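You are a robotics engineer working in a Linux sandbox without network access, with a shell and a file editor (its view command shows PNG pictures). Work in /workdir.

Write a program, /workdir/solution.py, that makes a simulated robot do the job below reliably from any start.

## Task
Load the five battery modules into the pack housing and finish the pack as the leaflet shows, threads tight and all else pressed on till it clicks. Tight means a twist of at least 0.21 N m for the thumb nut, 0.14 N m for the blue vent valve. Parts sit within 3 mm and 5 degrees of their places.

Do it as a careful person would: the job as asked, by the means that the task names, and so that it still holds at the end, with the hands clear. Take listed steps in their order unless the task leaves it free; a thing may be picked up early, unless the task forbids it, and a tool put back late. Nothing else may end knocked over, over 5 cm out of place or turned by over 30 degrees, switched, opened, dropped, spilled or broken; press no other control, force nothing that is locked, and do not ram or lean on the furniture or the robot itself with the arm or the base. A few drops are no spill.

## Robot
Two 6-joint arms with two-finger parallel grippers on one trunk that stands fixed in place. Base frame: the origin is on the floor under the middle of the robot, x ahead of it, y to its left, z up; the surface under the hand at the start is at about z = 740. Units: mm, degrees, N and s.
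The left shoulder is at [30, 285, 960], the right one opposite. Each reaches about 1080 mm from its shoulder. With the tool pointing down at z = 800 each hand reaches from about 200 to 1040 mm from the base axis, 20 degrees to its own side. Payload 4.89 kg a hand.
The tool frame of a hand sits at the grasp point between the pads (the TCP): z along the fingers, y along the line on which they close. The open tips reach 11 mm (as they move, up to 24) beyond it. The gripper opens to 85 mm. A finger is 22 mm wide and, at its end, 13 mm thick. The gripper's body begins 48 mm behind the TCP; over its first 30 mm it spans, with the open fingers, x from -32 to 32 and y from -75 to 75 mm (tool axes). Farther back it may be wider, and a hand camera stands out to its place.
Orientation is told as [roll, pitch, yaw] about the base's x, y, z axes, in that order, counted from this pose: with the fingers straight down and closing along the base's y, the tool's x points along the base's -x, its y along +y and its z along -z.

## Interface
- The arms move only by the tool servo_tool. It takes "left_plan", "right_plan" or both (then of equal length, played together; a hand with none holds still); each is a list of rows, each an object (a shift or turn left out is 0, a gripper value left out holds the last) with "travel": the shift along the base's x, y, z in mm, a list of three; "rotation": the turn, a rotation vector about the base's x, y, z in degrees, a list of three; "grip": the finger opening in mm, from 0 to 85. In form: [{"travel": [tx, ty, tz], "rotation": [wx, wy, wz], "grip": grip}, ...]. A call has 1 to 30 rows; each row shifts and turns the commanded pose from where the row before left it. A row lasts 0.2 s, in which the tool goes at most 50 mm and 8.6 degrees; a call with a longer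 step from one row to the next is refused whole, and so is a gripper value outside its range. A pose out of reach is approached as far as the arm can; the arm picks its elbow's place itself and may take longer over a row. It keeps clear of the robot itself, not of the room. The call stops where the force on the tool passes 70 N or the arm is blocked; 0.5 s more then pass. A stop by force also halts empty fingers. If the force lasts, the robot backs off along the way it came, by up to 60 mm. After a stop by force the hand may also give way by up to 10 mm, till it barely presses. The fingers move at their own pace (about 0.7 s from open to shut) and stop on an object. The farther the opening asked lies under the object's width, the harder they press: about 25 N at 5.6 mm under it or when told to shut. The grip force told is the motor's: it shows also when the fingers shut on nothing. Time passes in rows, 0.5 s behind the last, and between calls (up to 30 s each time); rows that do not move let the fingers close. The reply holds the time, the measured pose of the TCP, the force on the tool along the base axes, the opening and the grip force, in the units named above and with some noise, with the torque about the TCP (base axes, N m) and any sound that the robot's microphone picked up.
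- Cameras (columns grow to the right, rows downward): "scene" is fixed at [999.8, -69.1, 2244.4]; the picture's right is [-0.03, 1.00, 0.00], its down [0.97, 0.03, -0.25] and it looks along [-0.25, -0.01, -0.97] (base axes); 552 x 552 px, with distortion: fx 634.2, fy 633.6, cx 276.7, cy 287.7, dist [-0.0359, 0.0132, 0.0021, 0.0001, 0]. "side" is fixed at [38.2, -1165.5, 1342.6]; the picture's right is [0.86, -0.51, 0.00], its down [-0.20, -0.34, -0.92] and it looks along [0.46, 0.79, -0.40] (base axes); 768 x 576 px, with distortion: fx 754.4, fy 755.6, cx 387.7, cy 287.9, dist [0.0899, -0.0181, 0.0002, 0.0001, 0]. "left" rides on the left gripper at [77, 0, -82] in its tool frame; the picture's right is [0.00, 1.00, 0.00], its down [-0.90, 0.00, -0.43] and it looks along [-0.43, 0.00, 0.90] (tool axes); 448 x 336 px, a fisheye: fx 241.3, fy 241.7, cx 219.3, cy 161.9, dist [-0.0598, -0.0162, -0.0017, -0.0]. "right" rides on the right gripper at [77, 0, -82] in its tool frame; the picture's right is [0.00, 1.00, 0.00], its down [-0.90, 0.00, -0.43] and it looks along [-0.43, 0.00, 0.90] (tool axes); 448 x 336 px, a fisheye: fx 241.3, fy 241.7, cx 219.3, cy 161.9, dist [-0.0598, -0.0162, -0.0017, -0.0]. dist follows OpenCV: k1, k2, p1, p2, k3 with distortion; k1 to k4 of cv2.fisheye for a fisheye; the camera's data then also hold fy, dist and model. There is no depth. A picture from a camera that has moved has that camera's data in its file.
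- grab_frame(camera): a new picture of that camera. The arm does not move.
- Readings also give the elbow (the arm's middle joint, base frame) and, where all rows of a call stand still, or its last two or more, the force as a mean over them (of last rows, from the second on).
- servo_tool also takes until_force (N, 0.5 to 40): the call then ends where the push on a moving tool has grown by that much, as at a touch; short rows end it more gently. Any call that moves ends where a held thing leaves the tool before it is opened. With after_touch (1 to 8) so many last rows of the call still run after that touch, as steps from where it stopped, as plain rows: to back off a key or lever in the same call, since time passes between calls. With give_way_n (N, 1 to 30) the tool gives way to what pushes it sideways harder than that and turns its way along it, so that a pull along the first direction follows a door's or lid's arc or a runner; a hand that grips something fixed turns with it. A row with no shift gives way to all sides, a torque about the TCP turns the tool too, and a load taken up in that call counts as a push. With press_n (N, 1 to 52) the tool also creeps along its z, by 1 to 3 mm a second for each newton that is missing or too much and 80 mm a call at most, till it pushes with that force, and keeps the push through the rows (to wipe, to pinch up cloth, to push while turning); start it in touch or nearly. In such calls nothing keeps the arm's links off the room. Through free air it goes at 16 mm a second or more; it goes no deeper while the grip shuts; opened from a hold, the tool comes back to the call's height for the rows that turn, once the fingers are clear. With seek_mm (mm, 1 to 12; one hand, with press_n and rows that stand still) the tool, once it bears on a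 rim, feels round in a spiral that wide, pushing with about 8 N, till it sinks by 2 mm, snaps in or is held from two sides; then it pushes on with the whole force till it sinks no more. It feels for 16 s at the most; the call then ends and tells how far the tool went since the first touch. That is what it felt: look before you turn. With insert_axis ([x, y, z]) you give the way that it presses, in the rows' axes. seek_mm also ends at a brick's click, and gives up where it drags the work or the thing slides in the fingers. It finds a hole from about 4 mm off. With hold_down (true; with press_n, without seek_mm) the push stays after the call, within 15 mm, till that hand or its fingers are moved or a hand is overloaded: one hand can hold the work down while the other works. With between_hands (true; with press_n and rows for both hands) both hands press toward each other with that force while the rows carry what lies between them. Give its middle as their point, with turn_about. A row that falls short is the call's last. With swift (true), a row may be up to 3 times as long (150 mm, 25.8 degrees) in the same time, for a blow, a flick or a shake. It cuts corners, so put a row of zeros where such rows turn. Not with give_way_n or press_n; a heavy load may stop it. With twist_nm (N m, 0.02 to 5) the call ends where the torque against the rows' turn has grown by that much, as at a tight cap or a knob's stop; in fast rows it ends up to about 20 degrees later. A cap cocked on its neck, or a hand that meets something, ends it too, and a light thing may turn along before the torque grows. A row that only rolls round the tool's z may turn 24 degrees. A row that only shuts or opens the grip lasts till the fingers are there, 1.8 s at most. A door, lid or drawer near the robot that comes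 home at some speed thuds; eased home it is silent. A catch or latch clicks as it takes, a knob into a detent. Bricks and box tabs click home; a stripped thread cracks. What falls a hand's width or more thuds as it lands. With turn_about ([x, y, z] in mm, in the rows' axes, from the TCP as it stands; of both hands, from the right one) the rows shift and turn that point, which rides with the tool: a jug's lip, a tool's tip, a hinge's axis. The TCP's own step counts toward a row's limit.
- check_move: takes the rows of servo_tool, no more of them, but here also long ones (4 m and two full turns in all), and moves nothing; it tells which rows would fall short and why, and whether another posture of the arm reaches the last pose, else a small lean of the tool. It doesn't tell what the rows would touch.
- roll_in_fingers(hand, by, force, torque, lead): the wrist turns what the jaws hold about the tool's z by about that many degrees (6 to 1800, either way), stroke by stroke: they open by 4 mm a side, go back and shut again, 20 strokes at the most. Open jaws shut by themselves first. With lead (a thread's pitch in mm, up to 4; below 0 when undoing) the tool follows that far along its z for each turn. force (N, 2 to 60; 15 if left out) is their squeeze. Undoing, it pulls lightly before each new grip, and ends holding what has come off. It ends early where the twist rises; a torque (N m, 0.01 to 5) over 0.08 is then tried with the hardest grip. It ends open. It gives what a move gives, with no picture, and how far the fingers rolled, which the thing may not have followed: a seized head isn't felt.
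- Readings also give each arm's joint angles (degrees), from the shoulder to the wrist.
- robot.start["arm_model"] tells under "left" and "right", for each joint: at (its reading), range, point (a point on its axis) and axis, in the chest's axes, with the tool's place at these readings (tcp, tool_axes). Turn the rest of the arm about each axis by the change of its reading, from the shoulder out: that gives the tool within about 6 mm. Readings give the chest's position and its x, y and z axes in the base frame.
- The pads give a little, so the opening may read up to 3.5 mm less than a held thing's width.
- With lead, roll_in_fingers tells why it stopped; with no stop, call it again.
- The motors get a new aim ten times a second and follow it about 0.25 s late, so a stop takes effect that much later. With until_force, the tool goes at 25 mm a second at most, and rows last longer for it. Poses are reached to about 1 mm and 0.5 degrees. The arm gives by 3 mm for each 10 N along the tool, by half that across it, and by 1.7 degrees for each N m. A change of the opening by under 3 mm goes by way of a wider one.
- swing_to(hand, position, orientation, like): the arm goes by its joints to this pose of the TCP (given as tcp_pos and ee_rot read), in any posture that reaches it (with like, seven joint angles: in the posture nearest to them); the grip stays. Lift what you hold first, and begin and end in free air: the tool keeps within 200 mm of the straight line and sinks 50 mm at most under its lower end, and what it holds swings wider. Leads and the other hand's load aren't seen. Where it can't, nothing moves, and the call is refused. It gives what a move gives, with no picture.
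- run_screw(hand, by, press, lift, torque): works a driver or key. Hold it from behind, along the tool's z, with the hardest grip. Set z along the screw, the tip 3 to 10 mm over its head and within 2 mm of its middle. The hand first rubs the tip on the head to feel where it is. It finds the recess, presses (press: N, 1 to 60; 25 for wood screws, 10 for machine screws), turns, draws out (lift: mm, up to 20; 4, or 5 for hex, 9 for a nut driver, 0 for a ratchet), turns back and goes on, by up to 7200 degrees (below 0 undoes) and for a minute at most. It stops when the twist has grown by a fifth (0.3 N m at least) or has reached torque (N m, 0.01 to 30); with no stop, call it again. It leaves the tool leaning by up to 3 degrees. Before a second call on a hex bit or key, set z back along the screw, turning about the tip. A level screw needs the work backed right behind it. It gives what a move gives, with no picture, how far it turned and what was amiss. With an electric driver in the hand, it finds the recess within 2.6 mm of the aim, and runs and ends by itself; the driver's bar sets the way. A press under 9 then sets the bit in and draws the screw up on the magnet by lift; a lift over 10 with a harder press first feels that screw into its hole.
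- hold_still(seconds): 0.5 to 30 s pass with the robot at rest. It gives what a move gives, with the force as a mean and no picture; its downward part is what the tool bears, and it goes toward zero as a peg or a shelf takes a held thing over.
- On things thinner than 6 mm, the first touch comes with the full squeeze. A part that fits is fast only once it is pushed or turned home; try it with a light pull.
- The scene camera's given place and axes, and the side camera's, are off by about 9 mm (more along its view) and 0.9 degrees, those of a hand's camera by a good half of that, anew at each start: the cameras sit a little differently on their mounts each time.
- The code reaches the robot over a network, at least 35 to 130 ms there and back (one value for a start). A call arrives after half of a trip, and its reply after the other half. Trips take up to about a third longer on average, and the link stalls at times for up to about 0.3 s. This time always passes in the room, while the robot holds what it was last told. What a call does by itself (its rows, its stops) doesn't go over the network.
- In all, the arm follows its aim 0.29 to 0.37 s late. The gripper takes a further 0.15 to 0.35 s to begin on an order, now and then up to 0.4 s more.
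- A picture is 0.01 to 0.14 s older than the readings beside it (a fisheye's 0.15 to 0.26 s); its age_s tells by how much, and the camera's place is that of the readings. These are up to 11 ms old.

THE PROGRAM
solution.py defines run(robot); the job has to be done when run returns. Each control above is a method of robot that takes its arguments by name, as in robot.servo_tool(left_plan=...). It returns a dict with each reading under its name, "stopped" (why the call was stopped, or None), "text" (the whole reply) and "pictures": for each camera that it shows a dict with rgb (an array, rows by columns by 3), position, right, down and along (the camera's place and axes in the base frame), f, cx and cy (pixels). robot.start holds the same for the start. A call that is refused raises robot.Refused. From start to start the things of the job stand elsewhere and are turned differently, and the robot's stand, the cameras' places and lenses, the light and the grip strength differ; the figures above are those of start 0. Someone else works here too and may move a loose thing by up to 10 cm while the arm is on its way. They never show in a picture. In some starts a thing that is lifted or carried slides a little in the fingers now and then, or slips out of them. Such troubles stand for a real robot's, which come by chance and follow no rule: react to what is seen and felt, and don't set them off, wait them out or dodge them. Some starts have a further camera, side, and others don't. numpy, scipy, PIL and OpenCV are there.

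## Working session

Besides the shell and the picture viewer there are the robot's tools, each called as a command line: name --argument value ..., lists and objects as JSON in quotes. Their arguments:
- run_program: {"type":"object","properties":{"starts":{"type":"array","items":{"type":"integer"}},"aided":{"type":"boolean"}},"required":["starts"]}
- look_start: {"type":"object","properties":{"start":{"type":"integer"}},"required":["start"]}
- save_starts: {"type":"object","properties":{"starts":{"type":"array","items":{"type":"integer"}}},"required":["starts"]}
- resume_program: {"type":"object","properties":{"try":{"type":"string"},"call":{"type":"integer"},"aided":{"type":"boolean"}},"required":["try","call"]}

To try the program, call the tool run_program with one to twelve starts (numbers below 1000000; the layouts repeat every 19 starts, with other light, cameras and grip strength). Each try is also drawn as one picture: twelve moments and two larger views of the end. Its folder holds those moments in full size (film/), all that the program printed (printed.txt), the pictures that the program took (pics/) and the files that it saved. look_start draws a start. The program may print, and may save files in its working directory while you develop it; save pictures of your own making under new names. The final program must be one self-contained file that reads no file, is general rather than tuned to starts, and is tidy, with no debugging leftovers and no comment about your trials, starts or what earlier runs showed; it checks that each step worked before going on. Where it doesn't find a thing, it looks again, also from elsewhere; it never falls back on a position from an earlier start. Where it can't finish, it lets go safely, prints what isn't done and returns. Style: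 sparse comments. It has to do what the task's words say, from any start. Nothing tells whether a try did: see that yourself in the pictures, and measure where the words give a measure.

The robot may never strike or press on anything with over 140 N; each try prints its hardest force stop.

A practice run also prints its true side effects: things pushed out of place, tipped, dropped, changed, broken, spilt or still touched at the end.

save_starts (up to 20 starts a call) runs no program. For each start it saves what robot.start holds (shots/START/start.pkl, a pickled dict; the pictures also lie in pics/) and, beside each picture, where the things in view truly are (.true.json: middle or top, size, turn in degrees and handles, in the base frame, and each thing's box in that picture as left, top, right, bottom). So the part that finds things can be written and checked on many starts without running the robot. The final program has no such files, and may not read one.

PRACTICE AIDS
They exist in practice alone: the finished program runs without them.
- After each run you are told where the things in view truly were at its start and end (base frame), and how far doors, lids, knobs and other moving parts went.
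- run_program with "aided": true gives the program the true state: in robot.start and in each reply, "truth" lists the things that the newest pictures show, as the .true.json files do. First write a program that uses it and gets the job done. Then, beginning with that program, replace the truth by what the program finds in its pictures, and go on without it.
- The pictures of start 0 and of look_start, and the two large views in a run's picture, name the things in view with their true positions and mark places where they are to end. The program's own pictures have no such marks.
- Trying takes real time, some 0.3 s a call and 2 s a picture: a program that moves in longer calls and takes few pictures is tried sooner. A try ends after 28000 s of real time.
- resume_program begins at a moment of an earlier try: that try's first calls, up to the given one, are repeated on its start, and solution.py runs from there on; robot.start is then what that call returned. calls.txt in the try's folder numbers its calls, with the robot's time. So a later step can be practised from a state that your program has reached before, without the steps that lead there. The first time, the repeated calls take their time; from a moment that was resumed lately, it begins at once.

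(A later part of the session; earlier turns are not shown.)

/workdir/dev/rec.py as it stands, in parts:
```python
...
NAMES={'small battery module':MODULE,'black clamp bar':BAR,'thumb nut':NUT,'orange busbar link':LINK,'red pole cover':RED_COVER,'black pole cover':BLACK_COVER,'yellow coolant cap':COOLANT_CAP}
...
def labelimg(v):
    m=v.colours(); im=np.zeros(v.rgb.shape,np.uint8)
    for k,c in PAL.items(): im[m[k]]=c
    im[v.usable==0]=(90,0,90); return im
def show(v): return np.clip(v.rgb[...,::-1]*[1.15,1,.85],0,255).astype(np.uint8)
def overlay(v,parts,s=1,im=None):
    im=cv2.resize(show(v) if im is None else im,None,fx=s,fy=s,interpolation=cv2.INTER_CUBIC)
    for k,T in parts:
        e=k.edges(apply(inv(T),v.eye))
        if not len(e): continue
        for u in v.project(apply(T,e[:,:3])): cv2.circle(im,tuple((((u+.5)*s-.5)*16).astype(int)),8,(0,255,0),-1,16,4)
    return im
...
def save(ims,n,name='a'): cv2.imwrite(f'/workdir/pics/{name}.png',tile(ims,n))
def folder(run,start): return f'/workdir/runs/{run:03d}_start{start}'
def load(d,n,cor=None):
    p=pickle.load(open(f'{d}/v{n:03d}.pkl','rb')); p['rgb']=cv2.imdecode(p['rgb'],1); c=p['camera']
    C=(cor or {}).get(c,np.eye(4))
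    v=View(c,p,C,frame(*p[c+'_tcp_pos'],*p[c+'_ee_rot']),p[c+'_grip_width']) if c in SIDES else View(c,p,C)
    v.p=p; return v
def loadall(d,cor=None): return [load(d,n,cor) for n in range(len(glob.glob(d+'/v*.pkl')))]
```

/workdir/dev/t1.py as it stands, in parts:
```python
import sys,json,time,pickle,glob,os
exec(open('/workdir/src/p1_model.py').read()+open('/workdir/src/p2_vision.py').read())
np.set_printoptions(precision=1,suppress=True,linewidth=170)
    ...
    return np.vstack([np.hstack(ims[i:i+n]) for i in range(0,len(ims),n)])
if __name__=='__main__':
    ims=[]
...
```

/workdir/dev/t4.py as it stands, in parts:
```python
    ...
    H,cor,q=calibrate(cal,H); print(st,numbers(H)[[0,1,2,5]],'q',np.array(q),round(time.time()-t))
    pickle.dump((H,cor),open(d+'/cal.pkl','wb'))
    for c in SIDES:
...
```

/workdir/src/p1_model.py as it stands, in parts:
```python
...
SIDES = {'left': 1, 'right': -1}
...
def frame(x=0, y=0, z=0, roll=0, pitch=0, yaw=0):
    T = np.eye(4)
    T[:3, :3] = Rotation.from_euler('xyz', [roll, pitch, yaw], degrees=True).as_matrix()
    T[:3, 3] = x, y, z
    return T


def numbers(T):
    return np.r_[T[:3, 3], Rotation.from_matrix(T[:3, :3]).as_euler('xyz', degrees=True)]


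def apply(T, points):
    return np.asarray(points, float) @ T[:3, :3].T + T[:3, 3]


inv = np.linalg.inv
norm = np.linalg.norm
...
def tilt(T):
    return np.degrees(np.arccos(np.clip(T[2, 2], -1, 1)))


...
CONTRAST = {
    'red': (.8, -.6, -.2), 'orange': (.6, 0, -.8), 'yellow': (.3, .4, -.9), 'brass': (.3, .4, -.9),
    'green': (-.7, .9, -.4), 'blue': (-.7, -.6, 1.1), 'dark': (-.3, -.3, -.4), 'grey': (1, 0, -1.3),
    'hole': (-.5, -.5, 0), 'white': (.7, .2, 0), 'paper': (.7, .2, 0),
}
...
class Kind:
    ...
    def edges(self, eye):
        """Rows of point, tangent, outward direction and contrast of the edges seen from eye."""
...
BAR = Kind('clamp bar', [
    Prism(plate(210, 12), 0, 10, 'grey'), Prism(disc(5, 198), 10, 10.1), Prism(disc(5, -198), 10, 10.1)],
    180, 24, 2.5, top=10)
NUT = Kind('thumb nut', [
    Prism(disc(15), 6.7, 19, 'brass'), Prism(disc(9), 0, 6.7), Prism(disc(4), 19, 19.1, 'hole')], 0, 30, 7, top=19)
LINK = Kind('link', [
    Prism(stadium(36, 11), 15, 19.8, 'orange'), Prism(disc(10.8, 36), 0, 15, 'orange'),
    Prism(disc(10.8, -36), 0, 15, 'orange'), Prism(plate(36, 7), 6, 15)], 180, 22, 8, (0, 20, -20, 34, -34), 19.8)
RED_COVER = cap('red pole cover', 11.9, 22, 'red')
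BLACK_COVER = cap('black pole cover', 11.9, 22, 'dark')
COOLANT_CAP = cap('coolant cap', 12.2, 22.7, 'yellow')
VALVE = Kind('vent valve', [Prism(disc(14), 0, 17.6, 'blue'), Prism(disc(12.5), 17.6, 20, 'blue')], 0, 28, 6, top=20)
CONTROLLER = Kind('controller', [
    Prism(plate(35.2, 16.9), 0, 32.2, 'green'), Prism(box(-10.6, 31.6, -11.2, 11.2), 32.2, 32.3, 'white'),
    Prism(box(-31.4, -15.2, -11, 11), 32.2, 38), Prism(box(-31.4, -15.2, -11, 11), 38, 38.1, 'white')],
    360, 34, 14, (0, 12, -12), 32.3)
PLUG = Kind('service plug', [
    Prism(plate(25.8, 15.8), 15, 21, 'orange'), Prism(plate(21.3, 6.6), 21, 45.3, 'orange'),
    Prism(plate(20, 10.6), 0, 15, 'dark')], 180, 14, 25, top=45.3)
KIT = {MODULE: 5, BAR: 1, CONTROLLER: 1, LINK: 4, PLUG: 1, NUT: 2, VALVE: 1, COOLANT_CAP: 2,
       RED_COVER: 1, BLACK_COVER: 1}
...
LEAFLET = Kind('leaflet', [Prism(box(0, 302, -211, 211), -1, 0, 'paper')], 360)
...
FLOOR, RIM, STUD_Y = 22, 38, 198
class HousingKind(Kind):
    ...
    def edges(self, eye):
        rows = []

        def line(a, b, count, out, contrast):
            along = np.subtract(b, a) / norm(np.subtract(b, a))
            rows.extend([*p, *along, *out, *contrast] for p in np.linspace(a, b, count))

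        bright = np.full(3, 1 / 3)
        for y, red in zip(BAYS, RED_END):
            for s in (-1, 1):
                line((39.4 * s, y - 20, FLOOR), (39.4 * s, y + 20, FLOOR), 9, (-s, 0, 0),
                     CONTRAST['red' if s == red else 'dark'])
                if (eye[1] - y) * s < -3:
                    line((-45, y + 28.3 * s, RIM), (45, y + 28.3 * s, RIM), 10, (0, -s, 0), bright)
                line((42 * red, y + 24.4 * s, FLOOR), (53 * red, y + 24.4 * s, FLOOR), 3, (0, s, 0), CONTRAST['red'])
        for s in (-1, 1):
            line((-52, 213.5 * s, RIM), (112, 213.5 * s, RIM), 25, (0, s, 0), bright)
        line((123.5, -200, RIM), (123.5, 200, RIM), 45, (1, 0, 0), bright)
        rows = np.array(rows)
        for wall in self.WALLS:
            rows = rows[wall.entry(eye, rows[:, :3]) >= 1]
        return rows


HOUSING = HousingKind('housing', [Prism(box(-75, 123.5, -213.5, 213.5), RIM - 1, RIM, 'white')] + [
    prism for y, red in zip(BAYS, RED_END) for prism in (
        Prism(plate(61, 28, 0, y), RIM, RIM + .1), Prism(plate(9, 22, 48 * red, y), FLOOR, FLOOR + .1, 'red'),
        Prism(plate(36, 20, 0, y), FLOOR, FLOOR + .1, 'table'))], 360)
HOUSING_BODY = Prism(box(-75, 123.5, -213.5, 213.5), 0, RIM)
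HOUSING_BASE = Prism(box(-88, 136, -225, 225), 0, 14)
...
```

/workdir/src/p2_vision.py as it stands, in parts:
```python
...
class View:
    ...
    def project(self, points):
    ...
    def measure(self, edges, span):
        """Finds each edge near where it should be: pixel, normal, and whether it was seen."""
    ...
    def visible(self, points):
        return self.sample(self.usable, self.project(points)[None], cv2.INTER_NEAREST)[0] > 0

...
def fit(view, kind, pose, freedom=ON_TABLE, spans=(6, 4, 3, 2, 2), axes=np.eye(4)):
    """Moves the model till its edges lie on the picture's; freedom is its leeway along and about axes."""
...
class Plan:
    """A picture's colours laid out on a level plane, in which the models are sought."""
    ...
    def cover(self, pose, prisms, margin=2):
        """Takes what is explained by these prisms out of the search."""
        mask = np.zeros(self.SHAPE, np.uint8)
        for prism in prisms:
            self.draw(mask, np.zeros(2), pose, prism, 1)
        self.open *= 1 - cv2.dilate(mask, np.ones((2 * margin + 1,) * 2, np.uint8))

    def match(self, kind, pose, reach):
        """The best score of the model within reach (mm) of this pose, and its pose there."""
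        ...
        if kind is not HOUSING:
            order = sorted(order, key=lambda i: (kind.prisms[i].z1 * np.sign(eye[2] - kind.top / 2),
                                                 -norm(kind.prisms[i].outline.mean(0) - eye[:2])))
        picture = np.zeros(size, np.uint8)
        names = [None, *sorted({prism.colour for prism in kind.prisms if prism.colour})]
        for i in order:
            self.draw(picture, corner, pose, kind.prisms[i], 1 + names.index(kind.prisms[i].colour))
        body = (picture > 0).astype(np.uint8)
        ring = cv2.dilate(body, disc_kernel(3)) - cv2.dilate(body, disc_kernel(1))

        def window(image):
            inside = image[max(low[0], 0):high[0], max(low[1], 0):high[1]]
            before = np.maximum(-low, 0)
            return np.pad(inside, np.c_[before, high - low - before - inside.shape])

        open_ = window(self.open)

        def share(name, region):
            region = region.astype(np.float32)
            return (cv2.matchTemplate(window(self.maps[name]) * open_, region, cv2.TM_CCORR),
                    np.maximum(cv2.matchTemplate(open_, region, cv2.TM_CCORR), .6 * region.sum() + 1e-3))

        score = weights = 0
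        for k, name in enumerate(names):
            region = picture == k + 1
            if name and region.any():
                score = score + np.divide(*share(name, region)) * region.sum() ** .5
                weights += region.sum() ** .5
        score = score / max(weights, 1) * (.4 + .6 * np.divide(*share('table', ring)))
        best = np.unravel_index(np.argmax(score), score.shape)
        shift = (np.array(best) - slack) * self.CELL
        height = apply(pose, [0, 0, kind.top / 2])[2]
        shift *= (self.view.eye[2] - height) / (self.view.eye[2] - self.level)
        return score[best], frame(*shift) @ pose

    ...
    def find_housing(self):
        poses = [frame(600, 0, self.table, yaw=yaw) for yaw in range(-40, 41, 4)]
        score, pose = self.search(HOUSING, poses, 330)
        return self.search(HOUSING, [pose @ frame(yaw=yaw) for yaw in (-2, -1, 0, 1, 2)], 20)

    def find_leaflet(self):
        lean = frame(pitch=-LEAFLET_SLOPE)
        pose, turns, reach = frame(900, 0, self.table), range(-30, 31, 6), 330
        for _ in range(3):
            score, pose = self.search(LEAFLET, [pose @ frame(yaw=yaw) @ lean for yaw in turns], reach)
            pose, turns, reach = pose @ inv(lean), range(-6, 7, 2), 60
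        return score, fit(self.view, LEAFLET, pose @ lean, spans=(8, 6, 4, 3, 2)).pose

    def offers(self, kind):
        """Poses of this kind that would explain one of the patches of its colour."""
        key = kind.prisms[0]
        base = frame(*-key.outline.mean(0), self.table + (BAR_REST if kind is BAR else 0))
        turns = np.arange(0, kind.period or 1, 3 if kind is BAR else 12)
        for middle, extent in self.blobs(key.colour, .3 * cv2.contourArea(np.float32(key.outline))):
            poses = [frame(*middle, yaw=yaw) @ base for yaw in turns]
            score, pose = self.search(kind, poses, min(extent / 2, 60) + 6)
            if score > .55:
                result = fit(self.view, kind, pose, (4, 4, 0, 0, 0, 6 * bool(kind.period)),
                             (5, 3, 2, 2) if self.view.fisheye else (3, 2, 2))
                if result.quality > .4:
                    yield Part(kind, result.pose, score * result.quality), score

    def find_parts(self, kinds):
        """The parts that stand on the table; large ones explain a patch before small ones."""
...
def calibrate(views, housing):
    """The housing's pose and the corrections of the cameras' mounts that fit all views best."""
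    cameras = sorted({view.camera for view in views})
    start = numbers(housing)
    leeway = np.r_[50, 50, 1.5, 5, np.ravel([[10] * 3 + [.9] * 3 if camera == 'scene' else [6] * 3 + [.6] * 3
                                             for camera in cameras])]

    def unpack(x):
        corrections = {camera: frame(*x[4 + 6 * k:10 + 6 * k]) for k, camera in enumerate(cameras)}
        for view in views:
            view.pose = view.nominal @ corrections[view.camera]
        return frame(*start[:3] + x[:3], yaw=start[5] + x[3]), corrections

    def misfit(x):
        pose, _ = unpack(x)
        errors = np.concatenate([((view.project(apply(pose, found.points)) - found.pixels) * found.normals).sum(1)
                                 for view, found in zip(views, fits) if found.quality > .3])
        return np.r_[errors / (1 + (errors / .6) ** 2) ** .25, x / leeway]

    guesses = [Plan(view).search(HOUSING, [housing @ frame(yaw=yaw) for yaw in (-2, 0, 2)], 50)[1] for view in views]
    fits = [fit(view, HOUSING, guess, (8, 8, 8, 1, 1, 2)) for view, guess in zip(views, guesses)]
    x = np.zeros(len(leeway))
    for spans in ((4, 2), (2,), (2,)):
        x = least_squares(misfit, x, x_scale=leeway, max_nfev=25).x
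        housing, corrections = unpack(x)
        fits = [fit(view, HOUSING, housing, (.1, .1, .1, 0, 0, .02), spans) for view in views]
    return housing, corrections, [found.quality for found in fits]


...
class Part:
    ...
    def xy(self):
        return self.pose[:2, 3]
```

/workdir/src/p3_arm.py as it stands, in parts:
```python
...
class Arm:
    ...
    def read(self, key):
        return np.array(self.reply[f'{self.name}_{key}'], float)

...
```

View /workdir/pics/a.png

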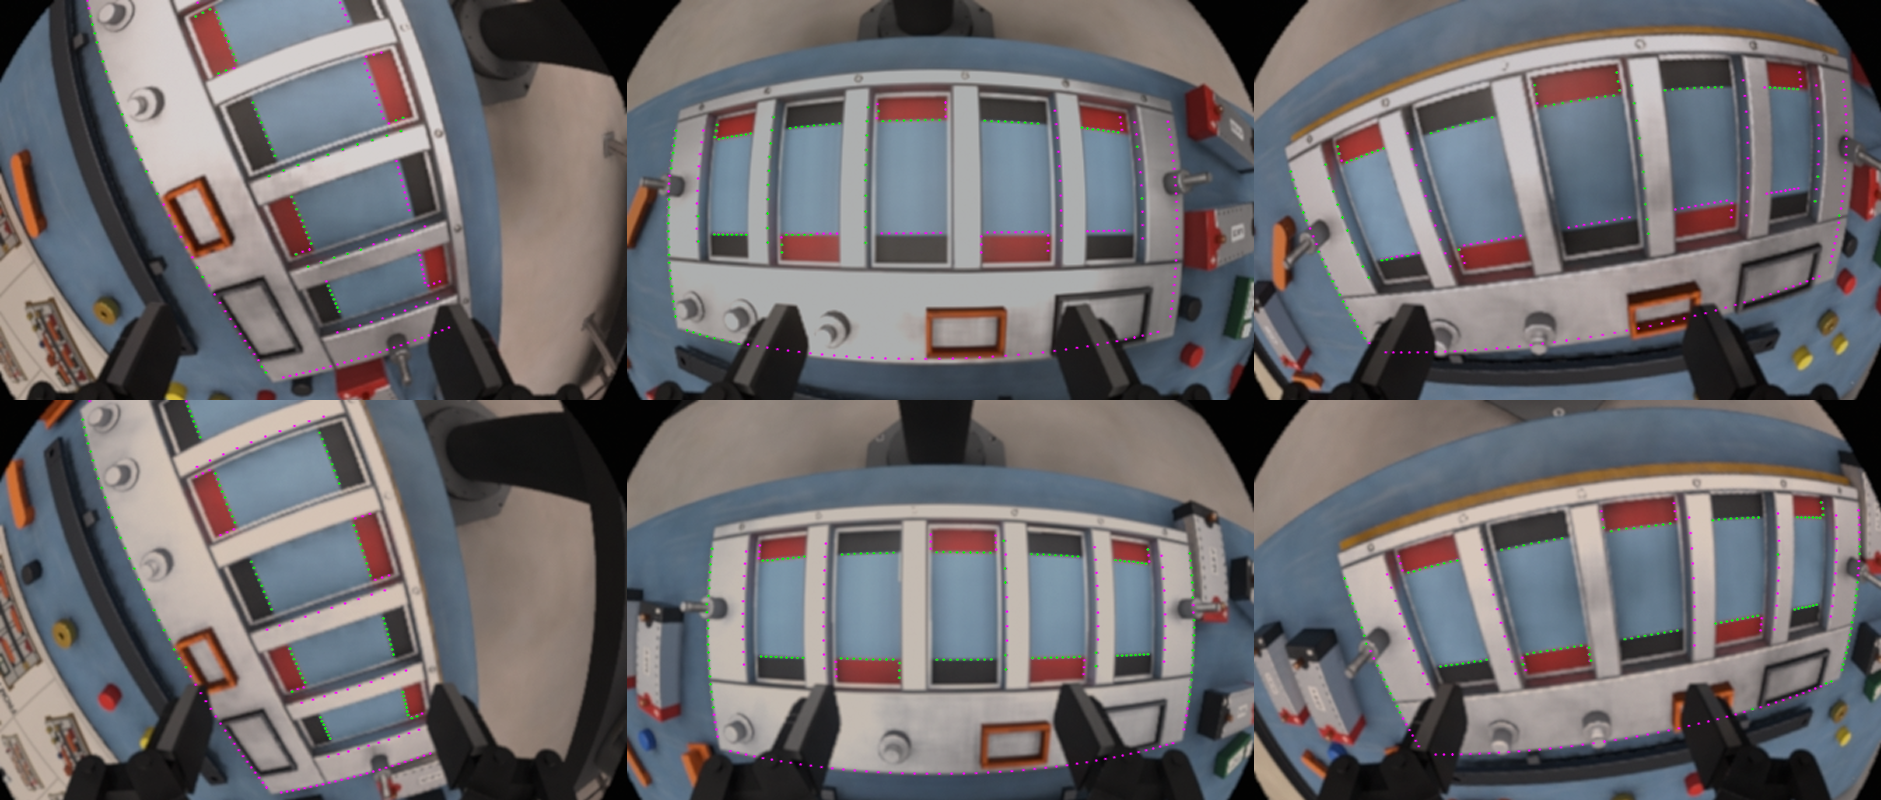

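```bash
cd /workdir; sed -i 's/if (eye\[1\] - y) \* s < -3:/if (eye[1] - y) * s > 50:/' src/p1_model.py; cd dev; cat > t5.py <<'EOF'
from rec import *
def truthH(H): return frame(round((H[0,3]-35)/50)*50+35,round((H[1,3]-20)/50)*50+20,740)
def group(p):
    if abs(abs(p[0])-39.4)<.01 and p[2]<30: return 'pad'
    if p[2]<30: return 'redside'
    if abs(p[1])>210: return 'end'
    if p[0]>120: return 'far'
    return 'wall'
if __name__=='__main__':
  for st in map(int,sys.argv[1:]):
    d=folder(14,st); V=loadall(d); _,H=Plan(V[0]).find_housing(); t=time.time()
    cal=[v for v in V if v.hand is None or abs(v.hand[2,3]-865)>1.5 or tilt(v.hand)>2]
    H,cor,q=calibrate(cal,H); print(st,numbers(inv(truthH(H))@H)[[0,1,2,5]],'q',np.min(q).round(2),np.median(q).round(2),end=' | ')
    pickle.dump((H,cor),open(d+'/cal.pkl','wb'))
    for c in SIDES:
        R={}
        for v in cal:
            if v.camera!=c: continue
            e=HOUSING.edges(apply(inv(H),v.eye)); E=e.copy(); E[:,:3]=apply(H,e[:,:3]); m=v.visible(E[:,:3]); e,E=e[m],E[m]
            px,n,seen=v.measure(E,3); u=v.project(E[:,:3]); k=((v.project(E[:,:3]+E[:,6:9])-u)*n).sum(1); r=((px-u)*n).sum(1)/k
            for p,x,ok in zip(e,r,seen):
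                if ok: R.setdefault(group(p),[]).append(x)
        H1,c1,_=calibrate([v for v in cal if v.camera==c],H)
        print(c[0],numbers(inv(truthH(H))@H1)[[0,1,2,5]],' '.join(f'{g}{np.median(R[g]):.2f}' for g in sorted(R)),end=' | ')
    print()
EOF
(python t5.py 1 2 3 5 6 7 > /tmp/a.txt 2>&1 & python t5.py 8 9 10 11 12 17 > /tmp/b.txt 2>&1; wait); cat /tmp/a.txt /tmp/b.txt | tr -s ' '
```

```text
1 [ 0.03 0.16 0.45 -0.06] q 0.18 0.92 | l [ 0.08 0.33 0.55 -0.07] end0.16 far0.07 pad0.02 redside0.10 wall0.06 | r [-0.1 -0.07 0.41 0.09] end0.08 far-0.02 pad0.06 redside0.90 wall0.02 | 
2 [-0.07 0.19 0.3 -0.04] q 0.23 0.87 | l [0.01 0.23 0.45 0.03] end0.15 far0.01 pad0.04 redside1.57 wall-0.03 | r [-0.08 0.17 0.27 -0.1 ] end0.07 far-0.12 pad0.05 redside1.69 wall0.02 | 
3 [-0.03 0.03 0.14 -0.05] q 0.0 0.89 | l [-0.01 0.05 0.16 0. ] end0.03 far-0.06 pad0.06 redside1.69 wall0.12 | Traceback (most recent call last):
 File "/workdir/dev/t5.py", line 20, in <module>
 px,n,seen=v.measure(E,3); u=v.project(E[:,:3]); k=((v.project(E[:,:3]+E[:,6:9])-u)*n).sum(1); r=((px-u)*n).sum(1)/k
 ~~~~~~~~~^^^^^
 File "<string>", line 322, in measure
 File "<string>", line 322, in <genexpr>
 File "<string>", line 310, in sample
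cv2.error: OpenCV(4.12.0) /io/opencv/modules/imgproc/src/imgwarp.cpp:1703: error: (-215:Assertion failed) !_map1.empty() in function 'remap'

8 [-0.03 0.35 0.41 -0.05] q 0.62 0.88 | l [-0.03 0.52 1.09 -0.05] end0.29 far0.09 pad-0.01 redside1.15 wall-0.17 | r [-0.08 0.2 0.13 0.01] end0.05 far0.01 pad0.01 redside1.70 wall-0.11 | 
9 [-0.02 0.06 0.17 -0. ] q 0.86 0.9 | l [0.06 0.02 0.29 0.15] end0.09 far0.00 pad0.06 redside1.72 wall-0.00 | r [-0.02 0.06 0.18 -0.05] end0.20 far-0.04 pad0.03 redside1.47 wall-0.02 | 
10 [-0.02 0.26 0.31 0.03] q 0.84 0.89 | l [-0.02 0.25 0.39 0.08] end0.13 far-0.02 pad0.07 redside1.80 wall0.13 | r [ 0.04 0.29 0.31 -0.07] end0.08 far0.04 pad0.02 redside0.23 wall0.09 | 
11 [-0.03 -0.11 0.1 0. ] q 0.85 0.88 | l [-0.02 0.04 0.02 -0.04] end-0.00 far0.03 pad0.03 redside1.77 wall0.03 | r [-0.09 -0.27 0.18 0.08] end0.02 far0.02 pad0.02 redside2.15 wall0.01 | 
12 [ 0.02 0.02 0.33 -0.03] q 0.47 0.88 | l [0.09 0.17 0.41 0.02] end0.13 far0.16 pad0.07 redside1.33 wall0.15 | r [-0.06 -0.22 0.49 0.01] end-0.14 far0.03 pad0.07 redside-0.00 wall0.21 | 
17 [ 0.05 -0.02 -0.16 0.03] q 0.28 0.87 | l [ 0.05 0.04 -0.11 0.03] end0.12 far0.05 pad0.06 redside1.61 wall0.06 | r [ 0.05 -0.09 -0.25 0.03] end0.09 far-0.00 pad0.03 redside0.89 wall-0.08 | 
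```

```bash
cd /workdir; python - <<'EOF'
s=open('src/p1_model.py').read()
s=s.replace("""                line((42 * red, y + 24.4 * s, FLOOR), (53 * red, y + 24.4 * s, FLOOR), 3, (0, s, 0), CONTRAST['red'])\n""","")
open('src/p1_model.py','w').write(s)
s=open('src/p2_vision.py').read()
s=s.replace('''    for spans in ((4, 2), (2,), (2,)):
        x = least_squares(misfit, x, x_scale=leeway, max_nfev=25).x
        housing, corrections = unpack(x)
        fits = [fit(view, HOUSING, housing, (.1, .1, .1, 0, 0, .02), spans) for view in views]
''','''    for spans in ((6, 4, 2), (3, 2), (2,), (2,)):
        x = least_squares(misfit, x, x_scale=leeway, max_nfev=25).x
        housing, corrections = unpack(x)
        slack = np.array([1, 1, 1, .2, .2, .2]) * (2 if len(spans) > 1 else .05)
        fits = [fit(view, HOUSING, housing, slack, spans) for view in views]
''')
open('src/p2_vision.py','w').write(s)
EOF
cd dev; cat > t5.py <<'EOF'
from rec import *
def truthH(H): return frame(round((H[0,3]-35)/50)*50+35,round((H[1,3]-20)/50)*50+20,740)
if __name__=='__main__':
  for st in map(int,sys.argv[1:]):
    d=folder(14,st); V=loadall(d); _,H=Plan(V[0]).find_housing(); t=time.time()
    cal=[V[0]]+[v for c in SIDES for v in [v for v in V if v.camera==c][:-3]]
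    H,cor,q=calibrate(cal,H); print(st,numbers(inv(truthH(H))@H)[[0,1,2,5]],'q',np.min(q).round(2),np.median(q).round(2),round(time.time()-t),end=' | ')
    pickle.dump((H,cor),open(d+'/cal.pkl','wb'))
    # error of part positions seen in the other views
    err={}
    for v in loadall(d,cor):
        if v.hand is None or abs(v.hand[2,3]-865)<4 and tilt(v.hand)<2:
            p=Plan(v,H[2,3]); p.cover(H,[HOUSING_BODY,HOUSING_BASE])
            sl,L=p.find_leaflet() if v.hand is None else (0,L); p.cover(L,LEAFLET.prisms); t=time.time()
            parts=p.find_parts(KIT)
            if v.hand is None: print({k.name:n for k,c in KIT.items() if (n:=sum(q.kind is k for q in parts)-c)},round(time.time()-t),'trust',round(min(q.trust for q in parts),2),end=' '); T=v.p['truth']; S=parts
            for q in parts:
                m=[t for t in T if NAMES[t['name']] is q.kind and norm(q.xy-t['centre'][:2])<12]
                if m:
                    if v.hand is None or norm(q.xy-v.hand[:2,3])<130: err.setdefault(v.camera,[]).append(norm(q.xy-m[0]['centre'][:2]))
                elif not any(r.kind is q.kind and norm(r.xy-q.xy)<12 for r in S) or (v.hand is None and q.kind in NAMES.values()): print('FALSE',v.camera[0],q.kind.name[:6],q.xy.round(),round(q.trust,2),end=' ')
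    print(' '.join(f'{c[0]} {np.mean(e):.1f}/{np.max(e):.1f}' for c,e in err.items()))
EOF
(python t5.py 1 2 3 5 6 7 > /tmp/a.txt 2>&1 & python t5.py 8 9 10 11 12 17 > /tmp/b.txt 2>&1; wait); cat /tmp/a.txt /tmp/b.txt | tr -s ' '
```

```text
1 [ 0.05 0.13 0.43 -0.08] q 0.89 0.96 16 | {} 4 trust 0.63 FALSE l red po [716. 354.] 0.29 FALSE l clamp [711. 147.] 0.28 s 1.2/2.6 l 0.6/1.2 r 0.5/0.9
2 [-0.06 0.15 0.32 -0.01] q 0.89 0.95 13 | {} 5 trust 0.48 FALSE l black [627. 268.] 0.34 FALSE l black [655. 284.] 0.4 FALSE r link [ 630. -498.] 0.25 s 1.0/2.4 l 0.6/1.2 r 0.6/1.2
3 [-0.01 0.01 0.11 -0.09] q 0.89 0.96 14 | {'clamp bar': 3, 'thumb nut': -1, 'coolant cap': 1, 'black pole cover': 1} 14 trust 0.26 FALSE s clamp [742. 724.] 0.34 FALSE s clamp [443. 319.] 0.33 FALSE s clamp [443. 36.] 0.33 FALSE s coolan [873. -49.] 0.55 FALSE s black [484. 635.] 0.26 FALSE l black [755. 421.] 0.36 FALSE l red po [617. 391.] 0.41 FALSE l red po [666. 386.] 0.46 s 2.1/4.5 l 0.8/0.9 r 0.6/1.0
5 [-0.06 0.09 0.15 0.04] q 0.88 0.96 13 | {} 5 trust 0.47 FALSE l black [719. 344.] 0.35 FALSE r clamp [761. -59.] 0.24 s 1.4/4.4 l 0.7/1.6 r 0.7/1.0
6 [-0.06 0.27 0.45 0.02] q 0.88 0.95 14 | {} 5 trust 0.36 FALSE l black [584. 312.] 0.36 FALSE l black [614. 312.] 0.43 s 1.1/2.3 l 0.7/1.5 r 0.4/0.5
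7 [-0.04 0.2 0.19 -0.04] q 0.89 0.94 15 | {} 5 trust 0.47 FALSE r red po [ 825. -282.] 0.37 FALSE r red po [ 832. -308.] 0.31 FALSE r black [ 652. -383.] 0.33 s 1.0/2.5 l 1.0/1.8 r 0.7/1.2
8 [-0.02 0.31 0.4 -0.03] q 0.91 0.94 16 | {'clamp bar': -1} 5 trust 0.54 FALSE r red po [ 661. -404.] 0.25 s 0.8/1.6 l 0.7/1.0 r 0.6/1.1
9 [-0.02 0.04 0.14 0. ] q 0.89 0.97 11 | {} 5 trust 0.42 FALSE l black [658. 280.] 0.37 FALSE l black [690. 290.] 0.36 FALSE l black [711. 176.] 0.32 FALSE r black [ 714. -209.] 0.33 s 0.8/2.8 l 0.4/0.7 r 0.5/0.7
10 [-0.02 0.25 0.3 0.02] q 0.9 0.95 15 | {'clamp bar': 3, 'black pole cover': 1} 10 trust 0.27 FALSE s clamp [ 344. -210.] 0.33 FALSE s clamp [ 585. -635.] 0.3 FALSE s clamp [ 345. -455.] 0.27 FALSE s black [ 451. -579.] 0.38 FALSE l black [618. 304.] 0.31 FALSE l black [650. 305.] 0.34 FALSE l coolan [745. 212.] 0.41 FALSE l black [619. 300.] 0.25 FALSE r red po [ 741. -454.] 0.33 s 1.0/1.9 l 0.8/2.9 r 0.7/1.0
11 [-0.03 -0.09 0.08 0. ] q 0.89 0.95 14 | {'black pole cover': 1} 6 trust 0.34 FALSE s black [411. 592.] 0.34 FALSE l red po [613. 345.] 0.34 FALSE l black [660. 217.] 0.34 FALSE r coolan [718. 71.] 0.43 FALSE r red po [ 609. -305.] 0.4 FALSE r black [ 660. -177.] 0.4 FALSE r black [ 660. -136.] 0.33 FALSE r red po [ 627. -295.] 0.29 s 1.4/2.5 l 0.8/1.1 r 0.9/2.6
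12 [ 0.02 0.03 0.33 -0.03] q 0.88 0.95 15 | {} 5 trust 0.44 FALSE l red po [651. 395.] 0.42 FALSE r red po [ 714. -361.] 0.44 s 1.1/1.7 l 0.8/1.9 r 0.9/1.8
17 [ 0.05 -0.01 -0.2 0.03] q 0.88 0.95 13 | {} 5 trust 0.43 FALSE l black [632. 486.] 0.29 s 0.8/2.3 l 0.7/1.9 r 0.9/2.1
```

```bash
cd /workdir/dev; python - <<'EOF'
from rec import *
ims=[];lab=[]
for st in (3,8,10):
    d=folder(14,st); H,cor=pickle.load(open(d+'/cal.pkl','rb')); v=load(d,0,cor)
    p=Plan(v,H[2,3]); p.cover(H,[HOUSING_BODY,HOUSING_BASE]); sl,L=p.find_leaflet(); p.cover(L,LEAFLET.prisms)
    parts=p.find_parts(KIT); print(st,[(q.kind.name[:5],round(q.trust,2)) for q in parts])
    ims.append(overlay(v,[(HOUSING,H),(LEAFLET,L)]+[(q.kind,q.pose) for q in parts])); lab.append(labelimg(v))
save([cv2.resize(i,(552,552)) for i in ims+lab],3)
EOF
```

```text
3 [('contr', 0.76), ('modul', 0.73), ('modul', 0.61), ('modul', 0.59), ('link', 0.56), ('link', 0.56), ('modul', 0.54), ('link', 0.52), ('link', 0.5), ('modul', 0.5), ('clamp', 0.49), ('clamp', 0.34), ('clamp', 0.33), ('clamp', 0.33), ('vent ', 0.91), ('coola', 0.64), ('servi', 0.63), ('coola', 0.63), ('black', 0.63), ('thumb', 0.57), ('coola', 0.55), ('red p', 0.48), ('black', 0.26)]
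8 [('contr', 0.8), ('modul', 0.78), ('modul', 0.77), ('modul', 0.75), ('modul', 0.74), ('modul', 0.66), ('link', 0.64), ('link', 0.59), ('link', 0.56), ('link', 0.54), ('vent ', 0.94), ('black', 0.74), ('coola', 0.7), ('servi', 0.68), ('thumb', 0.63), ('red p', 0.58), ('thumb', 0.57), ('coola', 0.56)]
10 [('contr', 0.86), ('modul', 0.86), ('modul', 0.77), ('modul', 0.74), ('modul', 0.7), ('link', 0.66), ('link', 0.64), ('link', 0.59), ('link', 0.56), ('modul', 0.52), ('clamp', 0.41), ('clamp', 0.33), ('clamp', 0.3), ('clamp', 0.27), ('vent ', 0.93), ('coola', 0.77), ('coola', 0.72), ('black', 0.71), ('servi', 0.67), ('thumb', 0.61), ('thumb', 0.59), ('red p', 0.5), ('black', 0.38)]
```

View /workdir/pics/a.png

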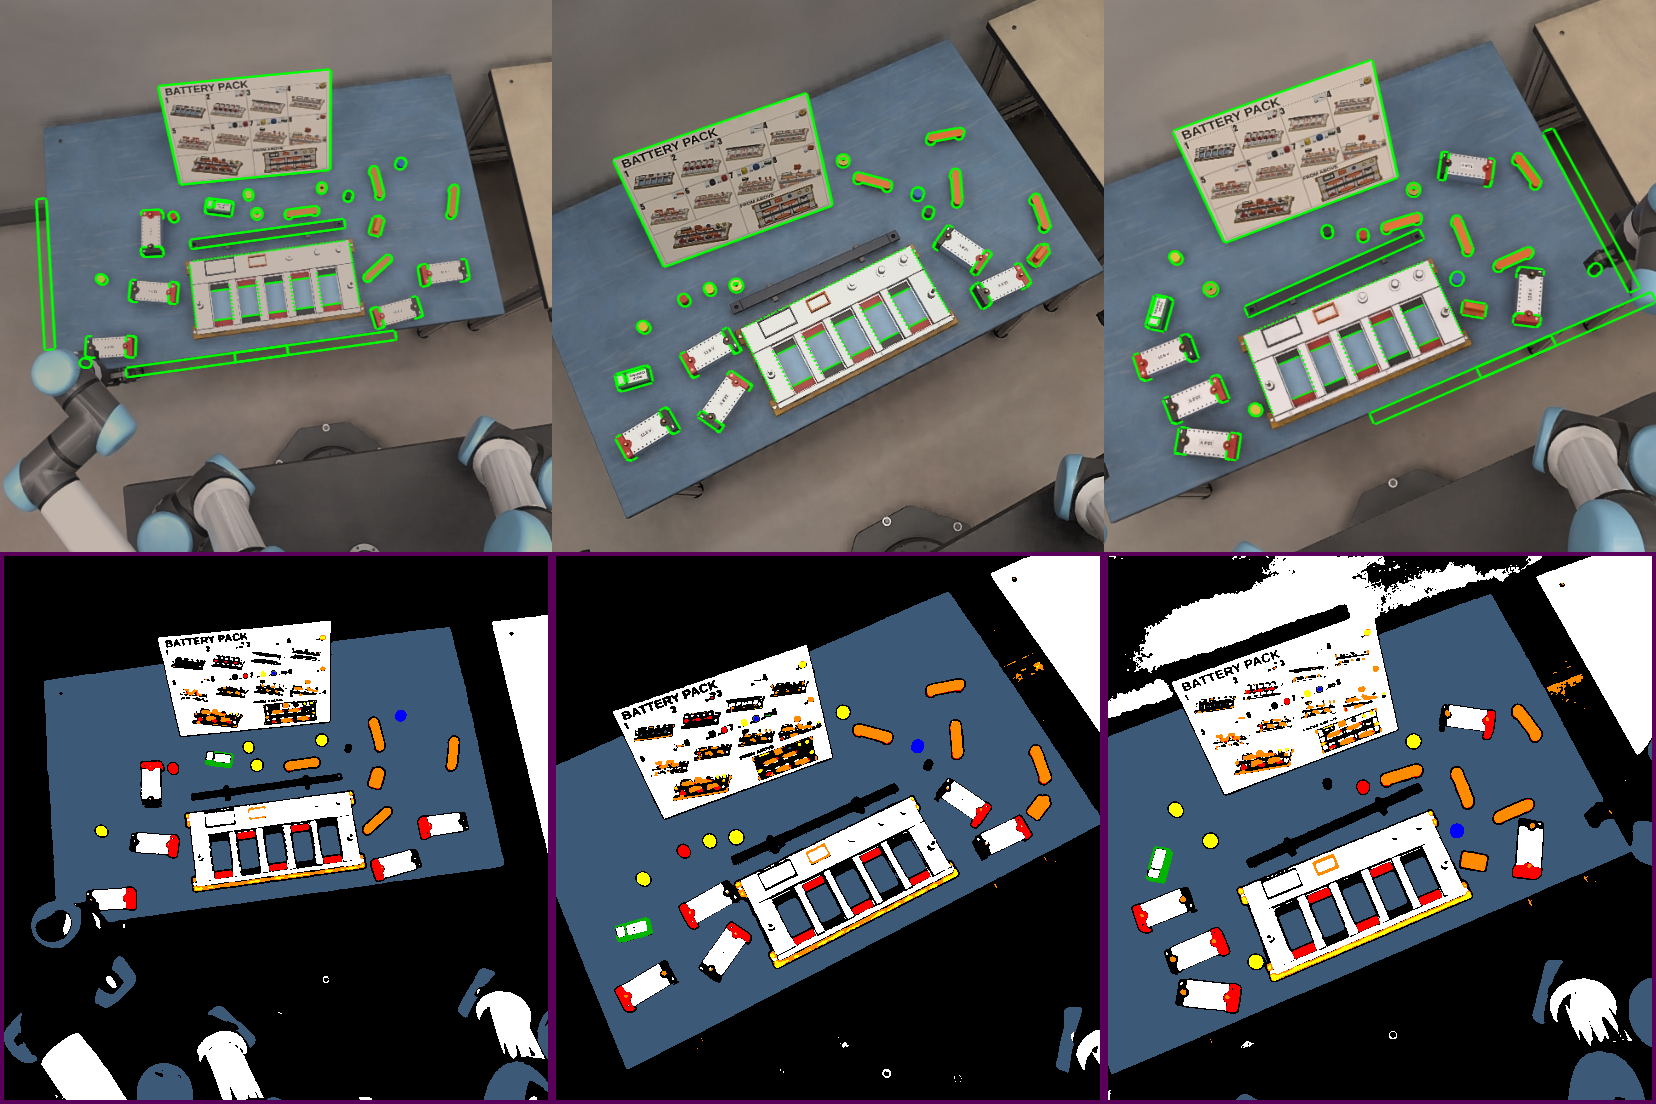

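```bash
cd /workdir; python - <<'EOF'
s=open('src/p2_vision.py').read()
s=s.replace('''        def share(name, region):
            region = region.astype(np.float32)
            return (cv2.matchTemplate(window(self.maps[name]) * open_, region, cv2.TM_CCORR),
                    np.maximum(cv2.matchTemplate(open_, region, cv2.TM_CCORR), .6 * region.sum() + 1e-3))
''','''        def share(name, region, least):
            region = np.float32(region)
            return cv2.matchTemplate(window(self.maps[name]) * open_, region, cv2.TM_CCORR) / np.maximum(
                cv2.matchTemplate(open_, region, cv2.TM_CCORR), least * region.sum() + 1e-3)
''').replace("np.divide(*share(name, region))","share(name, region, .7)").replace("(.4 + .6 * np.divide(*share('table', ring)))","(.25 + .75 * share('table', ring, .35))")
s=s.replace("Part(kind, result.pose, score * result.quality), score","Part(kind, result.pose, score * result.quality), score")
open('src/p2_vision.py','w').write(s)
EOF
cd dev; cat > t6.py <<'EOF'
from rec import *
R={}
for st in map(int,sys.argv[2:]):
    d=folder(14,st); H,cor=pickle.load(open(d+'/cal.pkl','rb'))
    for v in loadall(d,cor):
        if v.hand is None or abs(v.hand[2,3]-865)<4 and tilt(v.hand)<2:
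            p=Plan(v,H[2,3]); p.cover(H,[HOUSING_BODY,HOUSING_BASE])
            sl,L=p.find_leaflet() if v.hand is None else (0,L); p.cover(L,LEAFLET.prisms)
            if v.hand is None:
                T=v.p['truth']; S=[Part(NAMES[t['name']],frame(*t['centre'][:2],752 if 'bar' in t['name'] else 740,yaw=t['yaw']-90*('module' in t['name']))) for t in T]
                S+=[max((o for o,_ in p.offers(k)),key=lambda o:o.trust) for k in (VALVE,CONTROLLER,PLUG)]
            for q in S:
                if v.visible(apply(q.pose,q.kind.points)).mean()>.9:
                    sc,P=p.match(q.kind,q.pose,6); f=fit(v,q.kind,P,(4,4,0,0,0,6*bool(q.kind.period)),(5,3,2,2) if v.fisheye else (3,2,2))
                    R.setdefault((v.fisheye,q.kind.name),[]).append((sc,f.quality))
                    if q.kind in (NUT,COOLANT_CAP):
                        k=NUT if q.kind is COOLANT_CAP else COOLANT_CAP
                        s2,P=p.match(k,q.pose,6); f2=fit(v,k,P,(4,4,0,0,0,0),(5,3,2,2) if v.fisheye else (3,2,2))
                        R.setdefault((v.fisheye,q.kind.name+' margin'),[]).append((sc-s2,f.quality-f2.quality))
pickle.dump(R,open(sys.argv[1],'wb'))
EOF
cat > t6s.py <<'EOF'
from rec import *
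A,B=[pickle.load(open(f,'rb')) for f in ('/tmp/a.pkl','/tmp/b.pkl')]
for k in sorted(set(A)|set(B)):
    x=np.array(A.get(k,[])+B.get(k,[])); print(k,len(x),'score',np.percentile(x[:,0],[0,10,50]),'q',np.percentile(x[:,1],[0,10,50]))
EOF
(python t6.py /tmp/a.pkl 1 2 3 5 6 7 & python t6.py /tmp/b.pkl 8 9 10 11 12 17; wait); python t6s.py
```

```text
(False, 'black pole cover') 12 score [0.59 0.6  0.68] q [1. 1. 1.]
(False, 'clamp bar') 12 score [0.73 0.75 0.77] q [0.49 0.52 0.62]
(False, 'controller') 12 score [0.77 0.78 0.84] q [0.93 0.96 0.99]
(False, 'coolant cap') 24 score [0.55 0.66 0.72] q [0.78 0.9  0.99]
(False, 'coolant cap margin') 24 score [0.09 0.14 0.19] q [0.48 0.56 0.65]
(False, 'link') 48 score [0.52 0.58 0.65] q [0.76 0.82 0.89]
(False, 'module') 60 score [0.74 0.82 0.85] q [0.55 0.68 0.89]
(False, 'red pole cover') 12 score [0.69 0.71 0.77] q [0.6  0.6  0.68]
(False, 'service plug') 12 score [0.56 0.58 0.63] q [0.77 0.85 0.96]
(False, 'thumb nut') 24 score [0.58 0.63 0.71] q [0.74 0.76 0.8 ]
(False, 'thumb nut margin') 24 score [0.05 0.08 0.12] q [-0.11  0.04  0.17]
(False, 'vent valve') 12 score [0.92 0.92 0.93] q [1. 1. 1.]
(True, 'black pole cover') 20 score [0.32 0.39 0.78] q [0.4  0.7  0.88]
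(True, 'clamp bar') 23 score [0.79 0.8  0.82] q [0.32 0.33 0.43]
(True, 'controller') 11 score [0.01 0.09 0.86] q [0.7  0.71 0.77]
(True, 'coolant cap') 27 score [0.   0.02 0.85] q [0.65 0.79 0.97]
(True, 'coolant cap margin') 27 score [-0.    0.    0.29] q [0.42 0.46 0.63]
(True, 'link') 39 score [0.01 0.41 0.69] q [0.3  0.35 0.43]
(True, 'module') 44 score [0.68 0.82 0.89] q [0.63 0.74 0.92]
(True, 'red pole cover') 20 score [0.   0.04 0.84] q [0.53 0.55 0.66]
(True, 'service plug') 16 score [0.75 0.78 0.82] q [0.47 0.58 0.77]
(True, 'thumb nut') 42 score [-0.    0.    0.75] q [0.79 0.84 0.93]
(True, 'thumb nut margin') 42 score [-0.09 -0.06  0.  ] q [0.28 0.37 0.49]
(True, 'vent valve') 16 score [0.66 0.91 0.93] q [0.87 0.93 1.  ]
```

```bash
cd /workdir; sed -i 's/ring = cv2.dilate(body, disc_kernel(3)) - cv2.dilate(body, disc_kernel(1))/ring = cv2.dilate(body, disc_kernel(4)) - cv2.dilate(body, disc_kernel(2))/' src/p2_vision.py; cd dev; cat >> rec.py <<'EOF'
def zoom(v,kind,T,r=55,s=3.4,span=3,centre=None):
    u=v.project(apply(T,[[0,0,kind.top/2] if centre is None else centre]))[0]; M=np.array([[s,0,(r-u[0])*s],[0,s,(r-u[1])*s]])
    im=cv2.warpAffine(show(v),M,(int(2*r*s),)*2,flags=cv2.INTER_CUBIC)
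    e=kind.edges(apply(inv(T),v.eye)); E=np.c_[apply(T,e[:,:3]),e[:,3:6]@T[:3,:3].T,e[:,6:9]@T[:3,:3].T,e[:,9:]]; E=E[v.visible(E[:,:3])]
    if len(E):
        px,n,seen=v.measure(E,span)
        for q in v.project(E[:,:3]): cv2.circle(im,tuple(((M@[*q,1])*16).astype(int)),16,(255,0,255),-1,16,4)
        for q in px[seen]: cv2.circle(im,tuple(((M@[*q,1])*16).astype(int)),16,(0,255,0),-1,16,4)
    return im
EOF
python - <<'EOF'
from rec import *
ims={k:[] for k in (LINK,BAR,RED_COVER,PLUG,BLACK_COVER)}
for st in (1,6,9,10,11,2,17):
    d=folder(14,st); H,cor=pickle.load(open(d+'/cal.pkl','rb'))
    for v in loadall(d,cor):
        if v.hand is not None and abs(v.hand[2,3]-865)<4 and tilt(v.hand)<2:
            p=Plan(v,H[2,3]); p.cover(H,[HOUSING_BODY,HOUSING_BASE])
            for k in ims:
                if len(ims[k])>=3: continue
                for q,sc in p.offers(k):
                    if norm(q.xy-v.hand[:2,3])<100 and sc>.65 and len(ims[k])<3:
                        ims[k].append(zoom(v,k,q.pose,r=60,s=3,centre=[170*np.sign(apply(inv(q.pose),v.eye)[0]),0,5] if k is BAR else None)); break
save([ims[k][i] if i<len(ims[k]) else ims[LINK][0]*0 for i in range(3) for k in ims],5)
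EOF
```

```text
(no output)
```

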